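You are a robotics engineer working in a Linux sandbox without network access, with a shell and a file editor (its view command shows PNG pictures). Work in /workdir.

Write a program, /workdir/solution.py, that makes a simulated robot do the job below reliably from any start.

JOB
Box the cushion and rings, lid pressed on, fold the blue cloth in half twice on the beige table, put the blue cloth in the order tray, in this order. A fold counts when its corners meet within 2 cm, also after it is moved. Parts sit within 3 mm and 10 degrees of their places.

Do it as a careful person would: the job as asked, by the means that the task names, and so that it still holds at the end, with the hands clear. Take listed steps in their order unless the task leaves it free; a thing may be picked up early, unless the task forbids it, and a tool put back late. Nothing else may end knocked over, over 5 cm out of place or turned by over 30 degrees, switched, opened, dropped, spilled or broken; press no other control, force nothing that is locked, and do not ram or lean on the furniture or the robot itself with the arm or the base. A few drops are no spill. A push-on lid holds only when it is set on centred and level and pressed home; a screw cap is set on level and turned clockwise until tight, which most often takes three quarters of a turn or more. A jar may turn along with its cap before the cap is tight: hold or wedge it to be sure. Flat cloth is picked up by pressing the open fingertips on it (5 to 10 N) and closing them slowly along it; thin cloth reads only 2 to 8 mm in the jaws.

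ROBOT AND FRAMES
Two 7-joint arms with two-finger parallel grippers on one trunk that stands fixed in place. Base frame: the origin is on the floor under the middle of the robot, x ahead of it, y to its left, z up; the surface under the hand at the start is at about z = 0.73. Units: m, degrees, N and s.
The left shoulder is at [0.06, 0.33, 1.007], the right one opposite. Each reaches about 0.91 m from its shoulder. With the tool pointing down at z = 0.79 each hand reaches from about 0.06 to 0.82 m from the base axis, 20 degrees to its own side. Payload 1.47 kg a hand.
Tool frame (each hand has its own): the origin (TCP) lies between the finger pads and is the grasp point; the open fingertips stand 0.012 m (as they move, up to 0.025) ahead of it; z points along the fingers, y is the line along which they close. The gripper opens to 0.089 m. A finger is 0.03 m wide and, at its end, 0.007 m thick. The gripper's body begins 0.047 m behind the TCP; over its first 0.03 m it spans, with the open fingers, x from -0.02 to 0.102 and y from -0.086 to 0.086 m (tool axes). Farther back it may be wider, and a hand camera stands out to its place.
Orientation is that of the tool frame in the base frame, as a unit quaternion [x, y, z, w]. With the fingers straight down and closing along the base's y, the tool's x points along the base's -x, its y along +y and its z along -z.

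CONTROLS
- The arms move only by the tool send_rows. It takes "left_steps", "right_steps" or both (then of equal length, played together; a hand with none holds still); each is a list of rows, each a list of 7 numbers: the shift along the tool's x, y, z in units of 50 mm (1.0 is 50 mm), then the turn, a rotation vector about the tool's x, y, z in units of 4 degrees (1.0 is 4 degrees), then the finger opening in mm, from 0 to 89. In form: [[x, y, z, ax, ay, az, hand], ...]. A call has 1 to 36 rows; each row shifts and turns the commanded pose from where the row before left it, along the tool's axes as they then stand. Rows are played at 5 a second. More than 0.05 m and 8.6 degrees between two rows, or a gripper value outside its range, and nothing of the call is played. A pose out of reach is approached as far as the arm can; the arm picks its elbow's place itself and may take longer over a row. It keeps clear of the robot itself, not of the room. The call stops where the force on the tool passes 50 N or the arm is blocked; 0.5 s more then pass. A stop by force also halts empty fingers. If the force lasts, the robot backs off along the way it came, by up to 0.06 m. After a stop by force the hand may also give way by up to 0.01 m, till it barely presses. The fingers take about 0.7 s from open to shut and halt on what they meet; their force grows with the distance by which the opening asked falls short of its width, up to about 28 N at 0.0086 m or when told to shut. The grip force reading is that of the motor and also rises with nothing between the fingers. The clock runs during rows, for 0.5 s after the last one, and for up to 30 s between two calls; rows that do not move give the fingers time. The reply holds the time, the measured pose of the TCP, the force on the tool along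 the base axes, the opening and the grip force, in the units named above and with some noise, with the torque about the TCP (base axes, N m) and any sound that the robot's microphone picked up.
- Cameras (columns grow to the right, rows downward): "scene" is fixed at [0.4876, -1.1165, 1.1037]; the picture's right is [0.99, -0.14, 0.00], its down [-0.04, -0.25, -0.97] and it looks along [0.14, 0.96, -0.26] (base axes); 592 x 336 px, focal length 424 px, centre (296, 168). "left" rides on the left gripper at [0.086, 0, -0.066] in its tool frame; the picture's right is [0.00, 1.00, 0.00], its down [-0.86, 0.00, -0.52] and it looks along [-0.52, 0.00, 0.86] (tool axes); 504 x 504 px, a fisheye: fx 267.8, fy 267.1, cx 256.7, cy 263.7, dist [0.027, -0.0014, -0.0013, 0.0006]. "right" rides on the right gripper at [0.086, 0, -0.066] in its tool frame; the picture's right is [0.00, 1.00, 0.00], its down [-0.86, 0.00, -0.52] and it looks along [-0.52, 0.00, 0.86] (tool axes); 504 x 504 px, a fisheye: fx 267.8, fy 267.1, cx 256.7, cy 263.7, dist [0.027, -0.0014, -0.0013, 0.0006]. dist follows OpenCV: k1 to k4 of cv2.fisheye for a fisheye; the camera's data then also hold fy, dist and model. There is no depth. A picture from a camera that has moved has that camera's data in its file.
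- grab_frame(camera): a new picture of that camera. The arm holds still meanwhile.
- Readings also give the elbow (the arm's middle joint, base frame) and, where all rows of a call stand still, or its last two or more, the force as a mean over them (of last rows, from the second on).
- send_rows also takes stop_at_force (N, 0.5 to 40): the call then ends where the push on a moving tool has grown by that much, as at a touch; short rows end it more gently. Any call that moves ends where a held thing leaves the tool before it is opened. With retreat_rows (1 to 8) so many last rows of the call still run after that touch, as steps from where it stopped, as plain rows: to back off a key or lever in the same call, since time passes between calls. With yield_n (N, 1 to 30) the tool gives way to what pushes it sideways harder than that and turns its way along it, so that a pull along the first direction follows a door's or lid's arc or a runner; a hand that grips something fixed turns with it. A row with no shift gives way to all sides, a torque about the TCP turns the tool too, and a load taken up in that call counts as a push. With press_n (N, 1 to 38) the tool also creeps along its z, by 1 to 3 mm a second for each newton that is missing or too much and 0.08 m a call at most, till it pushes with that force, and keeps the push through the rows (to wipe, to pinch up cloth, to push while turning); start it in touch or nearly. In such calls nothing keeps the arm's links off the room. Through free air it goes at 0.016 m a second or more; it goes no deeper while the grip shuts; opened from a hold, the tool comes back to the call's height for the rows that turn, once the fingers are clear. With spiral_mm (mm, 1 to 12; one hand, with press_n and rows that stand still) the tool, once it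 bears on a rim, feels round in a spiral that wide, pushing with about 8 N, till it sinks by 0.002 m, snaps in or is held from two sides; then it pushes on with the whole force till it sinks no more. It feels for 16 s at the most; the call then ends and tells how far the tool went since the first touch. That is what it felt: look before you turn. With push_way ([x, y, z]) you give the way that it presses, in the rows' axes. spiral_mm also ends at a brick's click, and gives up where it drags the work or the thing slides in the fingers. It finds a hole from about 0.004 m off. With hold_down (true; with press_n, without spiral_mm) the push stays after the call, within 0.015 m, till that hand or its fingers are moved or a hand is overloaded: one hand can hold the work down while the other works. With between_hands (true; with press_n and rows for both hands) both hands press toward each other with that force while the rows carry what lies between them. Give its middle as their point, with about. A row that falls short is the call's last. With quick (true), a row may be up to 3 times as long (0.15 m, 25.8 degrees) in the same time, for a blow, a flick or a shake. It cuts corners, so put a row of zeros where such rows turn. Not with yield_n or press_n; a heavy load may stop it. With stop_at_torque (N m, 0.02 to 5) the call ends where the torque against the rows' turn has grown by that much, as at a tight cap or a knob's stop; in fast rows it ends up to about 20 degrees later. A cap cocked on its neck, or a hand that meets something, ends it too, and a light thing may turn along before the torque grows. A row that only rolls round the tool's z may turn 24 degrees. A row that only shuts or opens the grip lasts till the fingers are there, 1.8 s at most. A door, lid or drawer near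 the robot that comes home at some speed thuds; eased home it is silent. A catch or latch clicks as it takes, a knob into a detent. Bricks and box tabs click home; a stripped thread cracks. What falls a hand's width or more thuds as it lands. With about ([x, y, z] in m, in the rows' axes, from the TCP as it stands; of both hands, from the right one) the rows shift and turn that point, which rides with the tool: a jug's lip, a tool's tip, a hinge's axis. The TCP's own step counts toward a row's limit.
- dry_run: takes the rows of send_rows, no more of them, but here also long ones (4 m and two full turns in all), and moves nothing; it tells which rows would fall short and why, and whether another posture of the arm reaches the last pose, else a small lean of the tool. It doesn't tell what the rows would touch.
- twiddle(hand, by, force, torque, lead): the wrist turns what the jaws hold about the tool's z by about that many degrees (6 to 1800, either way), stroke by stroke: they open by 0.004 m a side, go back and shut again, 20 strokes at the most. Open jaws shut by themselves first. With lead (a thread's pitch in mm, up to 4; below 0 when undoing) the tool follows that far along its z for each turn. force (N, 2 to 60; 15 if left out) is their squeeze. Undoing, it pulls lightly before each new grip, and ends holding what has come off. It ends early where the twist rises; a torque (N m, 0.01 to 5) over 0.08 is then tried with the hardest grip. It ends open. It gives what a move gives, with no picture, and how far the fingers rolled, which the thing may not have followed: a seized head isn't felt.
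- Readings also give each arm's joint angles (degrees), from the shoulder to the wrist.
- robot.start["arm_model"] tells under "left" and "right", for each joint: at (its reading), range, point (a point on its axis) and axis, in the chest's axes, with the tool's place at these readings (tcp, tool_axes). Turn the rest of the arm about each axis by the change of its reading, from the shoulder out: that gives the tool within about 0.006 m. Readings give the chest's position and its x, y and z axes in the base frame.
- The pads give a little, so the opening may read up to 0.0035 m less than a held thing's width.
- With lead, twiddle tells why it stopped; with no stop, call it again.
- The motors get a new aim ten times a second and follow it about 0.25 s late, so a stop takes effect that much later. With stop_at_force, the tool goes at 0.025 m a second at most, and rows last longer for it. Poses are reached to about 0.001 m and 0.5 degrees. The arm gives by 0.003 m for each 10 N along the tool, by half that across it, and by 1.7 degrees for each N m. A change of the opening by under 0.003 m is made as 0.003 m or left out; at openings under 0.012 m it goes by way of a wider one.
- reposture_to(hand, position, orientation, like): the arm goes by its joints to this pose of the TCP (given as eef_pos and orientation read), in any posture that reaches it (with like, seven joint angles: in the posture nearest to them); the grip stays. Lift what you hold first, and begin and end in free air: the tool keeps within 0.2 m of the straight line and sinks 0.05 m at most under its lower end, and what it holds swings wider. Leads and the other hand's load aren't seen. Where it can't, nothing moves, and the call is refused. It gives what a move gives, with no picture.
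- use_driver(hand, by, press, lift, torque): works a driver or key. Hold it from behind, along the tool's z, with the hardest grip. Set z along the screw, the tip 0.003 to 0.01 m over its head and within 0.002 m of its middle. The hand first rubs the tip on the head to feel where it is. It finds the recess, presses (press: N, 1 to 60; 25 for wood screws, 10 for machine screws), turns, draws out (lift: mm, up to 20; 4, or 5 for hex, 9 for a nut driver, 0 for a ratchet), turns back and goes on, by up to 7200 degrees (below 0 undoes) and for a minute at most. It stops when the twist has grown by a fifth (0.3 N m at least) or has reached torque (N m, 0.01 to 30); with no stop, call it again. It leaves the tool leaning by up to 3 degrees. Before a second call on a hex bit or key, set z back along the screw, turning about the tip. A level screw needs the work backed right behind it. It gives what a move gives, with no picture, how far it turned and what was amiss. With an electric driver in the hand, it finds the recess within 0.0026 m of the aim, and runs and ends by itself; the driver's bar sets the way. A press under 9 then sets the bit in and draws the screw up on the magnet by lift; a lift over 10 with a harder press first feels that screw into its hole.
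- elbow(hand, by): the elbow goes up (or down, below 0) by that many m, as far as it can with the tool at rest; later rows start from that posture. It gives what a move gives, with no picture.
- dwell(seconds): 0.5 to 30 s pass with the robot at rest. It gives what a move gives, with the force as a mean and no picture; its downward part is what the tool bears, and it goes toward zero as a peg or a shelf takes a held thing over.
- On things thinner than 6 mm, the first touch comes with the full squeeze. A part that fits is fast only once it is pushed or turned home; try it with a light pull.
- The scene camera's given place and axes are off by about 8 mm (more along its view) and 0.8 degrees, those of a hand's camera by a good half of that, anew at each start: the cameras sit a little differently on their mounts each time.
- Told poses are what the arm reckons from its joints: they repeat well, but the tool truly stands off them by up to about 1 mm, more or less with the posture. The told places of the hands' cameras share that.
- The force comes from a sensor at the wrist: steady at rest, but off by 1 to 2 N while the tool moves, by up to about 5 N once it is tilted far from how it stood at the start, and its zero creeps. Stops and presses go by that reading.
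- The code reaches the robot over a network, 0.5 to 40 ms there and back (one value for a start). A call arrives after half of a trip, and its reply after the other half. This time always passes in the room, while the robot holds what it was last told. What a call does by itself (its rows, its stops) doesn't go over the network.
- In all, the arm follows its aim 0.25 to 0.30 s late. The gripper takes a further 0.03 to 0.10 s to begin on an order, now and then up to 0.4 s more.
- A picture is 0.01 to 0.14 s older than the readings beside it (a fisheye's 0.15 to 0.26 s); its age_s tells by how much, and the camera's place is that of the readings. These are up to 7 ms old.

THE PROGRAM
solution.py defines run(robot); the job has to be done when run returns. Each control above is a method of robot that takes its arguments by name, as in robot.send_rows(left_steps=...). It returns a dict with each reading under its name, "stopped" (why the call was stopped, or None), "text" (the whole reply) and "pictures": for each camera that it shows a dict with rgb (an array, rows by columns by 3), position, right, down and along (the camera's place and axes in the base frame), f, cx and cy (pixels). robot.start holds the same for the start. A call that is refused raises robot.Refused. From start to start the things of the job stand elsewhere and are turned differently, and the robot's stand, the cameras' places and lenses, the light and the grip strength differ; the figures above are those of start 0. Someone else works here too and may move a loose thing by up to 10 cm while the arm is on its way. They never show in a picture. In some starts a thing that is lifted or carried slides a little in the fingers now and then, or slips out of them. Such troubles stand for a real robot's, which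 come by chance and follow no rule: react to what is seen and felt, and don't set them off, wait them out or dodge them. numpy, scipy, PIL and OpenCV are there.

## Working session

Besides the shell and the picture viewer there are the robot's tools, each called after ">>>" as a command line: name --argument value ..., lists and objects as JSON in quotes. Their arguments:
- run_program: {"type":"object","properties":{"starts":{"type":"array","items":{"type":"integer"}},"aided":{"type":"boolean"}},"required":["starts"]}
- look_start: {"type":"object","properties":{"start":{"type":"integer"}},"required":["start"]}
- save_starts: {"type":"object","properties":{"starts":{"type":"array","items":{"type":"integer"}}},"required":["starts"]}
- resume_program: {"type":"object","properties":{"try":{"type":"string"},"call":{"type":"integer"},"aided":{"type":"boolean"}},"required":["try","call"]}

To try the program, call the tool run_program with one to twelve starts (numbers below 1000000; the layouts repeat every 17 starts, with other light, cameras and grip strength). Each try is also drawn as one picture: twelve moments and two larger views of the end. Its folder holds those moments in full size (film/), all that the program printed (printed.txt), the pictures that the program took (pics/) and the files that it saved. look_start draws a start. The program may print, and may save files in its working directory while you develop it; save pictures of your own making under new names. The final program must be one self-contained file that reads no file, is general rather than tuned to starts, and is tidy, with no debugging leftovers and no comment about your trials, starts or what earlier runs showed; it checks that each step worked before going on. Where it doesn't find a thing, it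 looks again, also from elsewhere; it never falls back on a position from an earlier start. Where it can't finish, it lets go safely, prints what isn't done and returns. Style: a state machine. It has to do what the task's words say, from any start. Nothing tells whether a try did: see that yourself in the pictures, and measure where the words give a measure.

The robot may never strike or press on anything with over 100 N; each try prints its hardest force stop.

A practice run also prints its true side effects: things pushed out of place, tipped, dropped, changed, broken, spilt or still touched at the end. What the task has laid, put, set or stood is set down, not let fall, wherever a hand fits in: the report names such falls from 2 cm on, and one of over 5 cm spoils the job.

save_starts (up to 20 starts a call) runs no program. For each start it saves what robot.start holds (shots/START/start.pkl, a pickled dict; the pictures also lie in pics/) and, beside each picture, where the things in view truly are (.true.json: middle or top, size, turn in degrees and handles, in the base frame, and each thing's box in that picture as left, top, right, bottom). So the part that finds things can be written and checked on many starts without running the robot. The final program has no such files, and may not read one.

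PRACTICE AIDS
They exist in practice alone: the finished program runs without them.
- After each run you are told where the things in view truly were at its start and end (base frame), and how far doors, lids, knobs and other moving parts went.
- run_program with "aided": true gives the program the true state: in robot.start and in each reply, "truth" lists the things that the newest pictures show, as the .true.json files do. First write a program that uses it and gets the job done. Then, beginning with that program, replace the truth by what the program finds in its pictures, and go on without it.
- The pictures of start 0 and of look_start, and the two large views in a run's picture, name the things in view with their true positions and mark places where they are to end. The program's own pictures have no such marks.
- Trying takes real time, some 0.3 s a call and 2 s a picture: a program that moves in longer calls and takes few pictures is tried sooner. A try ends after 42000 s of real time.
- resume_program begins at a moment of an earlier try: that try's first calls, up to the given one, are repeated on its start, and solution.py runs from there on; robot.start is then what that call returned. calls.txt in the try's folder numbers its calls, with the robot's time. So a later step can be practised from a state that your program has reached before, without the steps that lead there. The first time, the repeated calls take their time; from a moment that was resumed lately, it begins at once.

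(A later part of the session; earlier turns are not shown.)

View /workdir/v/a.png

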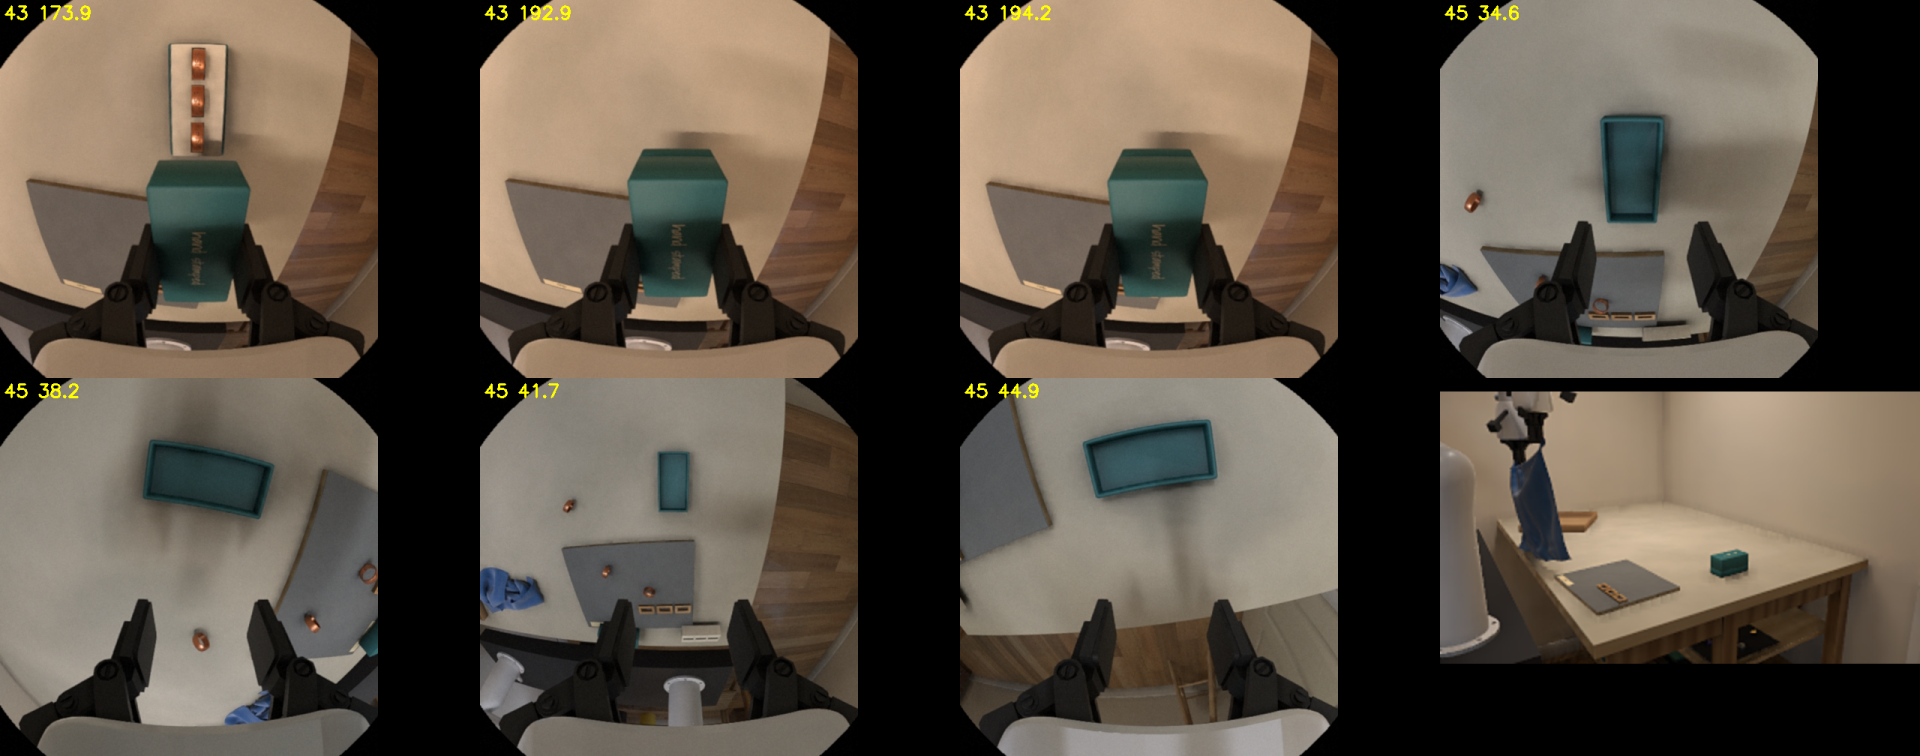

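```bash
cd /workdir && wc -l dev/{motion,camera,parts,outline,cell,boxing,folding,job}.py
```

```text
  235 dev/motion.py
  146 dev/camera.py
  290 dev/parts.py
  154 dev/outline.py
   40 dev/cell.py
  439 dev/boxing.py
  522 dev/folding.py
   62 dev/job.py
 1888 total
```

```bash
cd /workdir && cat dev/folding.py
```

```text
# --------------------------------------------------------------------------
# Spreading, folding and delivering the cloth
# --------------------------------------------------------------------------

def leaning(hand, tips, yaw, way, most, farthest):
    """The pose with the shut fingertips at a point, leaning one way only as far as the reach needs."""
    for degrees in range(0, most + 1, 2):
        pose = tilted(tips, yaw, way, degrees)
        if in_reach(hand, pose, farthest):
            return pose
    return None


def slanted(pose, way, degrees):
    """A pose turned about its shut fingertips, so that the fingers slant more towards a heading."""
    turned = Pose(pose.p, pose.yaw, pose.lean + np.radians(degrees) * np.cross(-UP, at(direction(way), 0)))
    return turned.shifted(tip_reach(0) * (pose.R - turned.R)[:, 2])


def tilted(tips, yaw, way, degrees):
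    """The pose with the shut fingertips at a point and the fingers slanting towards a heading."""
    return slanted(Pose(tips + tip_reach(0) * UP, yaw), way, degrees)


def reaching(hand, tips, yaw):
    outward = heading(np.asarray(tips)[:2] - SHOULDER[hand])
    pose = leaning(hand, tips, yaw, outward, 70, 0.615)
    if pose is None:
        raise Trouble(f"the {hand} hand cannot reach its place")
    return pose


def pinching(hand, tips, yaw):
    """Like reaching, but with both fingertips at one height wherever that can be done."""
    outward = heading(np.asarray(tips)[:2] - SHOULDER[hand])
    return leaning(hand, tips, yaw, nearest_angle(yaw, outward, 180), 20, 0.63) or reaching(hand, tips, yaw)


def curve(*points):
    """A dozen points along the Bezier curve with these four control points."""
    u = np.linspace(0, 1, 13)[1:, None]
    return np.hstack([(1 - u) ** 3, 3 * u * (1 - u) ** 2, 3 * u ** 2 * (1 - u), u ** 3]) @ np.array(points)


class Grip:
    """A place where a hand pinches up a pleat, and the heading of that pleat into the cloth."""

    def __init__(self, xy, inward):
        self.xy, self.inward = np.asarray(xy, float), float(inward)

    @classmethod
    def near(cls, point, inward, inset):
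        return cls(point + inset * inward, heading(inward))


class Folding:
    """Both hands' work on the cloth."""

    CLEAR_Z = TABLE_Z + 0.11
    ASIDE = Pose((0.42, 0.37, 1.03), 180)
    SIDE = {"left": 1, "right": -1}

    def __init__(self, cell):
        self.cell, self.rig = cell, cell.rig
        self.held = {}
        self.opening = 40
        self.lane = None
        self.outline = None
        self.avoid = None
        self.openings = 0
        self.folds = 0
        self.calibrated = self.smoothed = False

    # ---- looking ----

    def tips(self, hand):
        pose = self.rig.pose(hand)
        return pose.p + tip_reach(0) * pose.R[:, 2]

    def go(self, paths, **options):
        for hand in paths:
            self.rig.lift_elbow(hand)
        if not self.rig.follow(paths, **options):
            raise Trouble(self.rig.reading["stopped"] or "a hand cannot reach its place")

    def withdraw(self, goals, **options):
        """Takes empty hands up and over to these poses."""
        for hand in goals:
            self.cell.rise(hand)
        for _ in range(2):
            for hand in goals:
                self.rig.lift_elbow(hand)
            arrived = self.rig.follow({hand: [goal] for hand, goal in goals.items()}, **options)
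            for hand in goals:
                if self.rig.pose(hand).p[2] > 0.95:
                    self.rig.unwind(hand)
            if arrived:
                return
        raise Trouble("a hand cannot reach its place")

    def find_tray(self):
        """Finds the tray with the left hand's camera; gives the view that shows it."""
        places = [self.cell.tray.middle] if self.cell.tray else []
        for x, y in places + [(0.45, 0.36), (0.53, 0.40), (0.38, 0.28), (0.55, 0.22)]:
            self.withdraw({"left": reaching("left", (x - 0.02, y - 0.02, 1.01), 180), "right": Cell.PARK["right"]},
                          jaw=60, rest=2)
            view = self.cell.look("left")
            tray = spot_tray(view, Grid(view.p, 0.36, 0.0015))
            if tray:
                self.cell.tray = tray
                return view
        raise Trouble("the tray was not found")

    def observe(self):
        """The cloth's outline, from over the lane, or from over the tray if it lies there."""
        over = self.lane + (0.16, 0)
        for shift in ((0, 0), (0.12, 0), (0, -0.18), (-0.05, 0.1)):
            goals = {"right": reaching("right", at(over + (-0.02, -0.08) + shift, 1.0), 180)}
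            self.withdraw(goals if self.held else {**goals, "left": self.ASIDE}, rest=2)
            outline = Outline(self.cell.look(), over)
            if not self.held and (not outline.found or self.cell.tray.distance(outline.centre) < 0):
                outline = Outline(self.find_tray(), self.cell.tray.middle)
            if outline.found:
                return outline
        raise Trouble("the cloth was not found")

    def sight(self, corners, z):
        """Takes each hand's camera over a corner, given as a guess and its outward heading, and finds it."""
        poses = {hand: reaching(hand, at(xy - 0.055 * direction(outward), TABLE_Z + 0.07),
                                nearest_angle(outward + 180, mid_yaw(hand, xy)))
                 for hand, (xy, outward) in corners.items()}
        self.withdraw(poses, jaw=20, rest=2)
        found = {hand: close_corner(self.cell.look(hand), *corners[hand], z) for hand in corners}
        if any(xy is None for xy in found.values()):
            raise Trouble("a corner of the cloth does not show clearly")
        return found

    def calibrate(self, corner, outward):
        """Finds the left camera's mounting error by looking at a flat corner from all round."""
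        views, sightings, z = [], [], TABLE_Z + 0.003
        for yaw, height in ((90, 0.07), (150, 0.13), (210, 0.07), (270, 0.07), (270, 0.13)):
            self.go({"left": [reaching("left", at(corner + 0.05 * direction(yaw), TABLE_Z + height), yaw)]}, jaw=20, rest=2)
            view = self.cell.look("left")
            found = close_corner(view, corner, outward, z)
            if found is not None:
                views.append(view)
                sightings.append(found)
        if len(views) < 4:
            raise Trouble("the left camera could not be calibrated")
        self.cell.mounts["left"], self.calibrated = mount_from_point(views, sightings, z), True

    # ---- handling ----

    def wrist_yaw(self, hand, grip, turn):
        """Of the two yaws that fit a grip, the one that leaves the wrist more room for a turn."""
        middle = mid_yaw(hand, grip.xy)
        yaws = [nearest_angle(grip.inward + side, middle) for side in (0, 180)]
        return min(yaws, key=lambda yaw: max(abs(yaw - middle), abs(yaw + turn - middle)))

    def stroke(self, jaws, drifts, force):
        """Takes the jaws through these openings with the fingertips pressed down, while the hands drift."""
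        rows = {}
        for hand, drift in drifts.items():
            openings = np.array([self.rig.jaw[hand], *jaws])
            shares = np.abs(np.diff(openings)) / np.ptp(openings)
            sinks = -np.diff([tip_reach(opening / 1000) for opening in openings])
            shift = self.rig.pose(hand).R.T @ at(drift, 0)
            rows[hand] = [[*(share * shift + sink * UP) / 0.05, 0, 0, 0, jaw]
                          for share, sink, jaw in zip(shares, sinks, jaws)]
        self.rig.send(rows, press_n=force)

    def touch(self, poses, force):
        """Lowers the fingertips to these poses, or till they touch, and presses."""
        for hand, pose in poses.items():
            sink = tip_reach(0) - tip_reach(self.rig.jaw[hand] / 1000)
            self.rig.move(hand, pose.shifted(-sink * UP), step=0.012, stop_at_force=0.6 * force)
        self.rig.press(poses, force, 3)

    def pinch(self, places, yaws, opening, force=10, sweep=None, cant=0):
        """Presses the open fingertips evenly on the cloth and draws them together.

        With a heading to sweep along, the finger on that side stays where it is, higher by the cant.
        """
        rig, self.opening = self.rig, opening
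        down = {hand: pinching(hand, at(xy, TABLE_Z + 0.001), yaws[hand]) for hand, xy in places.items()}
        if cant:
            down = {hand: slanted(pose, sweep, cant) for hand, pose in down.items()}
        self.go({hand: [reaching(hand, at(xy, self.CLEAR_Z), yaws[hand]), down[hand].shifted(0.04 * UP)]
                 for hand, xy in places.items()}, jaw=opening)
        self.touch(down, force)
        rig.press(places, force, 4, yield_n=1)
        drift = np.zeros(2) if sweep is None else opening / 2000 * direction(sweep)
        self.stroke([*np.linspace(opening, 13, round((opening - 13) / 4.5) + 1)[1:], 0, 0],
                    dict.fromkeys(places, drift), force)
        self.held.update(dict.fromkeys(places, 0.0))
        self.go({hand: [rig.pose(hand).shifted(0.015 * UP)] for hand in places}, step=0.008, rest=1)
        self.check_holds()

    def take_pleats(self, grips, turns):
        yaws = {hand: self.wrist_yaw(hand, grip, turns[hand]) for hand, grip in grips.items()}
        self.pinch({hand: grip.xy for hand, grip in grips.items()}, yaws, 40)
        self.held.update({hand: yaws[hand] - grip.inward for hand, grip in grips.items()})

    def check_holds(self):
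        if not all(self.rig.width(hand) > 0.0015 for hand in self.held):
            raise Trouble("the cloth is not between the fingers")

    def let_go(self, hands):
        """Lowers the pleats to the table and strokes them open."""
        rig = self.rig
        for hand in hands:
            rig.move(hand, rig.pose(hand).shifted((TABLE_Z - 0.004 - self.tips(hand)[2]) * UP),
                     step=0.005, stop_at_force=2.5)
            rig.move(hand, rig.pose(hand).shifted(0.002 * UP))
        rig.set_jaws(hands, 13)
        self.stroke(np.linspace(13, min(self.opening + 12, 70), 8)[1:], dict.fromkeys(hands, (0, 0)), 5)
        for hand in hands:
            del self.held[hand]
        self.lift_off(hands)

    def yaws_for(self, inwards):
        """The yaws at which the held pleats point these ways, as far as the wrists turn."""
        yaws = {}
        for hand, inward in inwards.items():
            now, middle = self.rig.pose(hand).yaw, mid_yaw(hand, self.lane + (0.2, 0))
            yaws[hand] = np.clip(nearest_angle(inward + self.held[hand], now), middle - 150, middle + 150)
        return yaws

    def stance(self, middle, z, span, across, yaws):
        """Both hands' poses at the ends of a level line, or the one hand's at its middle."""
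        side = {"left": 0.5, "right": -0.5}
        return {hand: reaching(hand, at(middle + side[hand] * span * direction(across), z), yaw)
                for hand, yaw in yaws.items()}

    def play(self, stances, **options):
        self.go({hand: [stance[hand] for stance in stances] for hand in stances[0]}, **options)

    def hang(self, middle, length, yaws):
        """Lifts the cloth clear of the table and takes it to a place; gives the hands' span."""
        tips = [self.tips(hand)[:2] for hand in sorted(yaws)]
        start, line = np.mean(tips, axis=0), tips[0] - tips[-1]
        span, across = np.linalg.norm(line), nearest_angle(heading(line), 90)
        now = {hand: self.rig.pose(hand).yaw for hand in yaws}
        self.play([self.stance(start + share * (middle - start),
                               TABLE_Z + np.interp(share, [0, 0.5], [0.4 * length, length + 0.045]),
                               span, across + share * (90 - across),
                               {hand: now[hand] + share * (yaws[hand] - now[hand]) for hand in yaws})
                   for share in np.linspace(0, 1, 7)], step=0.035, rest=3)
        self.check_holds()
        return span

    def stretch(self, middle, span, yaws):
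        """Draws the hands apart till the cloth between them is taut; gives their span."""
        z = self.tips("left")[2]

        def tension():
            return (self.rig.force("right") - self.rig.force("left"))[1] / 2

        for _ in range(12):
            before, span = tension(), span + 0.01
            self.play([self.stance(middle, z, span, 90, yaws)], rest=3)
            if tension() > before + 0.4:
                break
        return span - 0.005

    def lay(self, end, way, length, inwards, rim=0.0):
        """Hangs the cloth up and trails it down, over a rim if need be, the hands moving one way to an end."""
        yaws, way, run = self.yaws_for(inwards), direction(way), length + 0.09
        self.smoothed = False
        span = self.hang(end - run * way, length + rim, yaws)
        if len(yaws) == 2:
            span = self.stretch(end - run * way, span, yaws)
        track = ((run, length + 0.015 + rim), (run - 0.07, length - 0.025 + rim / 2),
                 (0.025, 0.018 + rim / 4), (0, 0.014 + rim / 4))
        self.play([self.stance(end - to_go * way, TABLE_Z + height, span, 90, yaws) for to_go, height in track],
                  step=0.028)
        self.check_holds()

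    def faces_out(self, grips):
        """Whether the cloth, held by these corners, has to be trailed away from the robot."""
        left = grips["left"].xy if "left" in grips else self.tips("left")[:2]
        return bool(direction(grips["right"].inward - 90) @ (left - grips["right"].xy) > 0)

    def spread(self, grips):
        """Hangs the cloth by two neighbouring corners and trails it out flat."""
        outward = self.faces_out(grips)
        inwards = {"left": -135, "right": 135} if outward else {"left": -45, "right": 45}
        self.take_pleats(grips, {hand: nearest_angle(inwards[hand] - grip.inward, 0) for hand, grip in grips.items()})
        self.lay(self.lane + (0.31 if outward else 0.02, 0), 0 if outward else 180, 0.275, inwards)
        self.let_go(["left", "right"])

    def free_hands(self):
        """Lays down whatever the hands still hold."""
        if self.held:
            self.let_go(list(self.held))

    # ---- states ----

    def find_lane(self):
        """Finds the near end of the free lane between the tray and the board."""
        cell = self.cell
        self.find_tray()
        left, right = cell.tray.corners[:, 1].min(), cell.board.corners[:, 1].max()
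        self.lane = np.array([max(cell.table.corner[0] + 0.08, 0.33), min((left + right) / 2, left - 0.18)])
        return "size up"

    def size_up(self):
        """Checks what the last step made of the cloth, and chooses the next."""
        self.outline = self.observe()
        quad = Quad(self.outline)
        if self.folds == 2 and quad.measures(0.157, 0.157, 0.02):
            return "deliver"
        if self.folds == 1 and quad.measures(0.155, 0.31, 0.025):
            return "second fold"
        if self.folds:
            self.folds, self.avoid = 0, quad.corners[3]
        if quad.measures(0.305, 0.305, 0.025):
            return "first fold"
        if self.outline.cover > 0.85 and quad.measures(0.305, 0.305, 0.04, 0.06):
            return "turn over" if self.smoothed else "smooth"
        return "turn out" if self.outline.cover > 0.62 and self.outline.hems() else "draw out"

    def draw_out(self):
        """Hangs the cloth by a corner and trails it out along its diagonal."""
        outline, tips = self.outline, self.outline.rim[::3]
        if self.avoid is None:
            order = np.argsort(np.linalg.norm(tips - SHOULDER["left"], axis=1))
        else:
            order = np.argsort(-np.linalg.norm(tips - self.avoid, axis=1))
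        grips = (Grip.near(tip, outline.inward(tip), 0.027) for tip in tips[order])
        grip = next((grip for grip in grips if abs(self.cell.tray.distance(grip.xy)) > 0.035), None)
        if grip is None:
            raise Trouble("the tray's rim is in the fingers' way")
        self.avoid, self.openings = None, 0
        self.withdraw({"right": Cell.PARK["right"]})
        self.take_pleats({"left": grip}, {"left": nearest_angle(-40, grip.inward) - grip.inward})
        self.lay(self.lane + (0.01, 0.13), 140, 0.385, {"left": -40})
        return "open"

    def open_out(self):
        """With one corner in the left hand, takes a neighbouring corner, or brings one to light."""
        if not self.held:
            return "size up"
        outline, held = self.observe(), self.tips("left")[:2]
        self.check_holds()
        neighbours = [corner for corner in outline.corners
                      if corner.clean and 0.245 < np.linalg.norm(corner.p - held) < 0.31
                      and max(leg.way @ unit(held - corner.p) for leg in corner.legs) > 0.95]
        if neighbours:
            corner = max(neighbours, key=lambda corner: min(leg.length for leg in corner.legs))
            self.spread({"right": Grip.near(corner.p, corner.inward, 0.028)})
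            return "size up"
        self.openings += 1
        if self.openings > 2:
            self.avoid = held
            self.let_go(["left"])
            return "size up"
        tail = outline.farthest(held)
        ring = outline.rim[np.abs(np.linalg.norm(outline.rim - tail, axis=1) - 0.095) < 0.002]
        point = ring[np.argmax(np.linalg.norm(ring - held, axis=1))]
        grip = Grip.near(point, outline.inward(point, 0.03), 0.02)
        turn = nearest_angle(90 - heading(held - grip.xy), 0)
        self.take_pleats({"right": grip}, {"right": turn})
        self.lay(self.lane + (0.02, -0.03), 180, 0.24, {"left": -75, "right": grip.inward + turn})
        self.let_go(["right"])
        return "open"

    def free_right_hand(self):
        """After a miss of the right hand alone, the left one keeps its corner."""
        if self.rig.width("left") > 0.0015 and self.tips("left")[2] < TABLE_Z + 0.03 and self.openings <= 3:
            self.openings += 0.5
            if "right" in self.held:
                self.let_go(["right"])
        else:
            self.free_hands()

    def turn_out(self):
        """Spreads the cloth anew by the two corners of a side that lies straight."""
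        def awkward(grips):
            """Grows with the hands' lean, with a cloth laid away from the robot, and with crossed arms."""
            leans = [np.linalg.norm(pinching(hand, at(grip.xy, TABLE_Z), grip.inward).lean) for hand, grip in grips.items()]
            return sum(leans) + 0.15 * self.faces_out(grips) + 5 * max(0, grips["right"].xy[1] - grips["left"].xy[1])

        choices = [{hand: Grip.near(corner.p, corner.inward, 0.028) for hand, corner in zip(hands, hem)}
                   for hem in self.outline.hems() for hands in (("right", "left"), ("left", "right"))]
        self.spread(min(choices, key=awkward))
        return "size up"

    def square_yaws(self, ways, places):
        """Yaws at which the jaws close along these headings, with the cameras clear of each other."""
        return {hand: nearest_angle(way + 90, 180 + 45 * self.SIDE[hand] if len(ways) == 2
                                    else mid_yaw(hand, places[hand]), 180) for hand, way in ways.items()}

    def lift_off(self, hands):
        """Raises the fingers from the cloth, moving the jaws to shed a hem that clings to a tip."""
        rig = self.rig
        self.go({hand: [rig.pose(hand).shifted(0.025 * UP)] for hand in hands}, step=0.013)
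        rig.send({hand: [[0, 0, 0, 0, 0, 0, jaw] for jaw in (max(13, abs(rig.jaw[hand] - 40)),) * 3] for hand in hands})
        self.go({hand: [rig.pose(hand).shifted(0.025 * UP)] for hand in hands})

    def iron(self, ends, ways, length=0.076, slant=5):
        """Pins the cloth with one finger while the other skims its top layer out to an edge."""
        rig, yaws = self.rig, self.square_yaws(ways, ends)
        down = {hand: tilted(at(end - (length + 0.002) * direction(ways[hand]), TABLE_Z + 0.001),
                             yaws[hand], ways[hand], slant) for hand, end in ends.items()}
        self.go({hand: [rig.pose(hand).at_height(pose.p[2] + 0.05), pose.shifted(0.05 * UP)]
                 for hand, pose in down.items()}, jaw=13, step=0.03)
        self.touch(down, 4)
        self.stroke(np.linspace(13, 13 + 1000 * length, 11)[1:],
                    {hand: length / 2 * direction(way) for hand, way in ways.items()}, 4)
        self.lift_off(ends)

    def drop(self):
        """Opens the jaws and rises, for pleats that are held just over the table."""
        rig, hands = self.rig, list(self.held)
        rig.set_jaws(hands, 13)
        rig.set_jaws(hands, 36, 3)
        self.held.clear()
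        self.go({hand: [rig.pose(hand).shifted(0.045 * UP)] for hand in hands}, step=0.02)

    def fold(self, starts, ends, inset, opening, flap, cant, slant, z):
        """Pinches an edge beside these corners, carries it over on to the opposite corners and strokes it flat."""
        way = heading(sum(ends[hand] - starts[hand] for hand in starts))
        ahead, inward = direction(way), {hand: direction(way + 90 * self.SIDE[hand]) for hand in starts}
        ways = dict.fromkeys(starts, way)
        yaws = self.square_yaws(ways, starts)
        self.pinch({hand: xy + (flap - opening / 2000) * ahead + inset * inward[hand] for hand, xy in starts.items()},
                   yaws, opening, sweep=way, cant=cant)
        taken = {hand: self.tips(hand)[:2] for hand in starts}

        def carry(*track):
            self.play([{hand: slanted(reaching(hand, at(xy + share * (ends[hand] - (flap + self.EXTRA) * ahead + inset * inward[hand] - xy),
                                                        TABLE_Z + height), yaws[hand]), way + 180, share * slant) for hand, xy in taken.items()}
                       for share, height in track], step=0.018, rest=2)
            self.check_holds()

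        carry((0.12, 0.05), (0.3, 0.09), (0.5, 0.112), (0.72, 0.093))
        outward = {hand: way - 45 * self.SIDE[hand] for hand in starts}
        if len(starts) == 2:
            for hand in starts:
                seen = close_corner(self.cell.look(hand), ends[hand], outward[hand], z)
                ends[hand] = ends[hand] if seen is None else seen
        carry((0.9, 0.052), (1, 0.025), (1, z - TABLE_Z + 0.012))
        self.drop()
        self.iron({hand: ends[hand] + inset * inward[hand] for hand in starts}, ways)
        if len(starts) == 1:
            self.iron(ends, outward)

    F1, F2, EXTRA = (0.03, 30, 0.033, 0, 0), (0.05, 42, 0.038, 4, 0), 0.005

    def smooth(self):
        """Strokes all four corners out."""
        quad, self.smoothed = Quad(self.outline), True
        for pair in ({"left": quad.corner(2), "right": quad.corner(1)}, {"left": quad.corner(3), "right": quad.corner(0)}):
            self.withdraw({hand: reaching(hand, at(xy - 0.04 * direction(outward), self.CLEAR_Z), 180 + 45 * self.SIDE[hand])
                           for hand, (xy, outward) in pair.items()}, jaw=13)
            self.iron({hand: xy for hand, (xy, _) in pair.items()}, {hand: outward for hand, (_, outward) in pair.items()}, slant=3)
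        return "size up"

    def turn_over(self):
        """Turns the cloth over by its far edge, so that what is tucked under comes to lie on top."""
        quad = Quad(self.outline)
        way = heading(quad.middles[3] - quad.middles[1])
        places = {hand: quad.corners[k] + 0.028 * direction(way) + 0.05 * direction(way + 90 * self.SIDE[hand])
                  for hand, k in (("left", 2), ("right", 1))}
        ways = dict.fromkeys(places, way)
        self.pinch(places, self.square_yaws(ways, places), 36, sweep=way)
        self.lay(self.lane + (0.045, 0), 180, 0.26, {"left": 270, "right": 90})
        ends = {hand: self.tips(hand)[:2] - (0.04, 0) for hand in places}
        self.drop()
        self.iron(ends, dict.fromkeys(places, 180))
        return "size up"

    def first_fold(self):
        """Folds the far half of the cloth on to the near half."""
        quad, z = Quad(self.outline), TABLE_Z + 0.003
        if not self.calibrated:
            self.calibrate(*quad.corner(2))
        starts = self.sight({"left": quad.corner(2), "right": quad.corner(1)}, z)
        self.fold(starts, {"left": quad.corners[3], "right": quad.corners[0]}, *self.F1, z)
        self.folds = 1
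        return "size up"

    def second_fold(self):
        """Folds the left half of the strip a little beyond the right half: it creeps back when it is moved."""
        quad, z = Quad(self.outline), TABLE_Z + 0.006
        corners = self.sight({"left": quad.corner(3), "right": quad.corner(0)}, z)
        self.withdraw({"right": Cell.PARK["right"]})
        beyond = corners["right"] + 0.005 * direction(quad.corner(0)[1])
        self.fold({"left": corners["left"]}, {"left": beyond}, *self.F2, z)
        self.folds = 2
        return "size up"

    def deliver(self):
        """Pinches the corner where the creases meet, and draws the cloth low over a corner of the tray."""
        corner, outward = Quad(self.outline).corner(2)
        self.find_tray()
        tray = self.cell.tray
        ahead = direction(nearest_angle(tray.yaw + 45, 110, 90))
        place, gate = corner - 0.027 * direction(outward), tray.middle - 0.22 * ahead
        self.pinch({"left": place}, {"left": outward}, 89, 4)
        track = [at(xy, TABLE_Z + 0.015)
                 for xy in curve(place, place + 0.07 * direction(outward), gate - 0.07 * ahead, gate)]
        track += [at(tray.middle + along * ahead, TABLE_Z + 0.055) for along in (-0.185, -0.1, -0.02, 0.045)]
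        track += [at(tray.middle + 0.085 * ahead, TABLE_Z + 0.012)]
        path, tail = [], place - 0.1 * direction(outward)
        for tips in track:
            tail = tips[:2] + 0.1 * unit(tail - tips[:2])
            path.append(reaching("left", tips, heading(tips[:2] - tail)))
        self.go({"left": path}, step=0.018, rest=1)
        self.check_holds()
        self.drop()
        return "inspect"

    def inspect(self):
        self.outline = Outline(self.find_tray(), self.cell.tray.middle)
        if not self.outline.found or self.cell.tray.distance(self.outline.rim).max() > -0.002 \
                or not Quad(self.outline).measures(0.153, 0.153, 0.025, 0.02):
            raise Trouble("the cloth does not lie folded in the tray")
        return "done"
```

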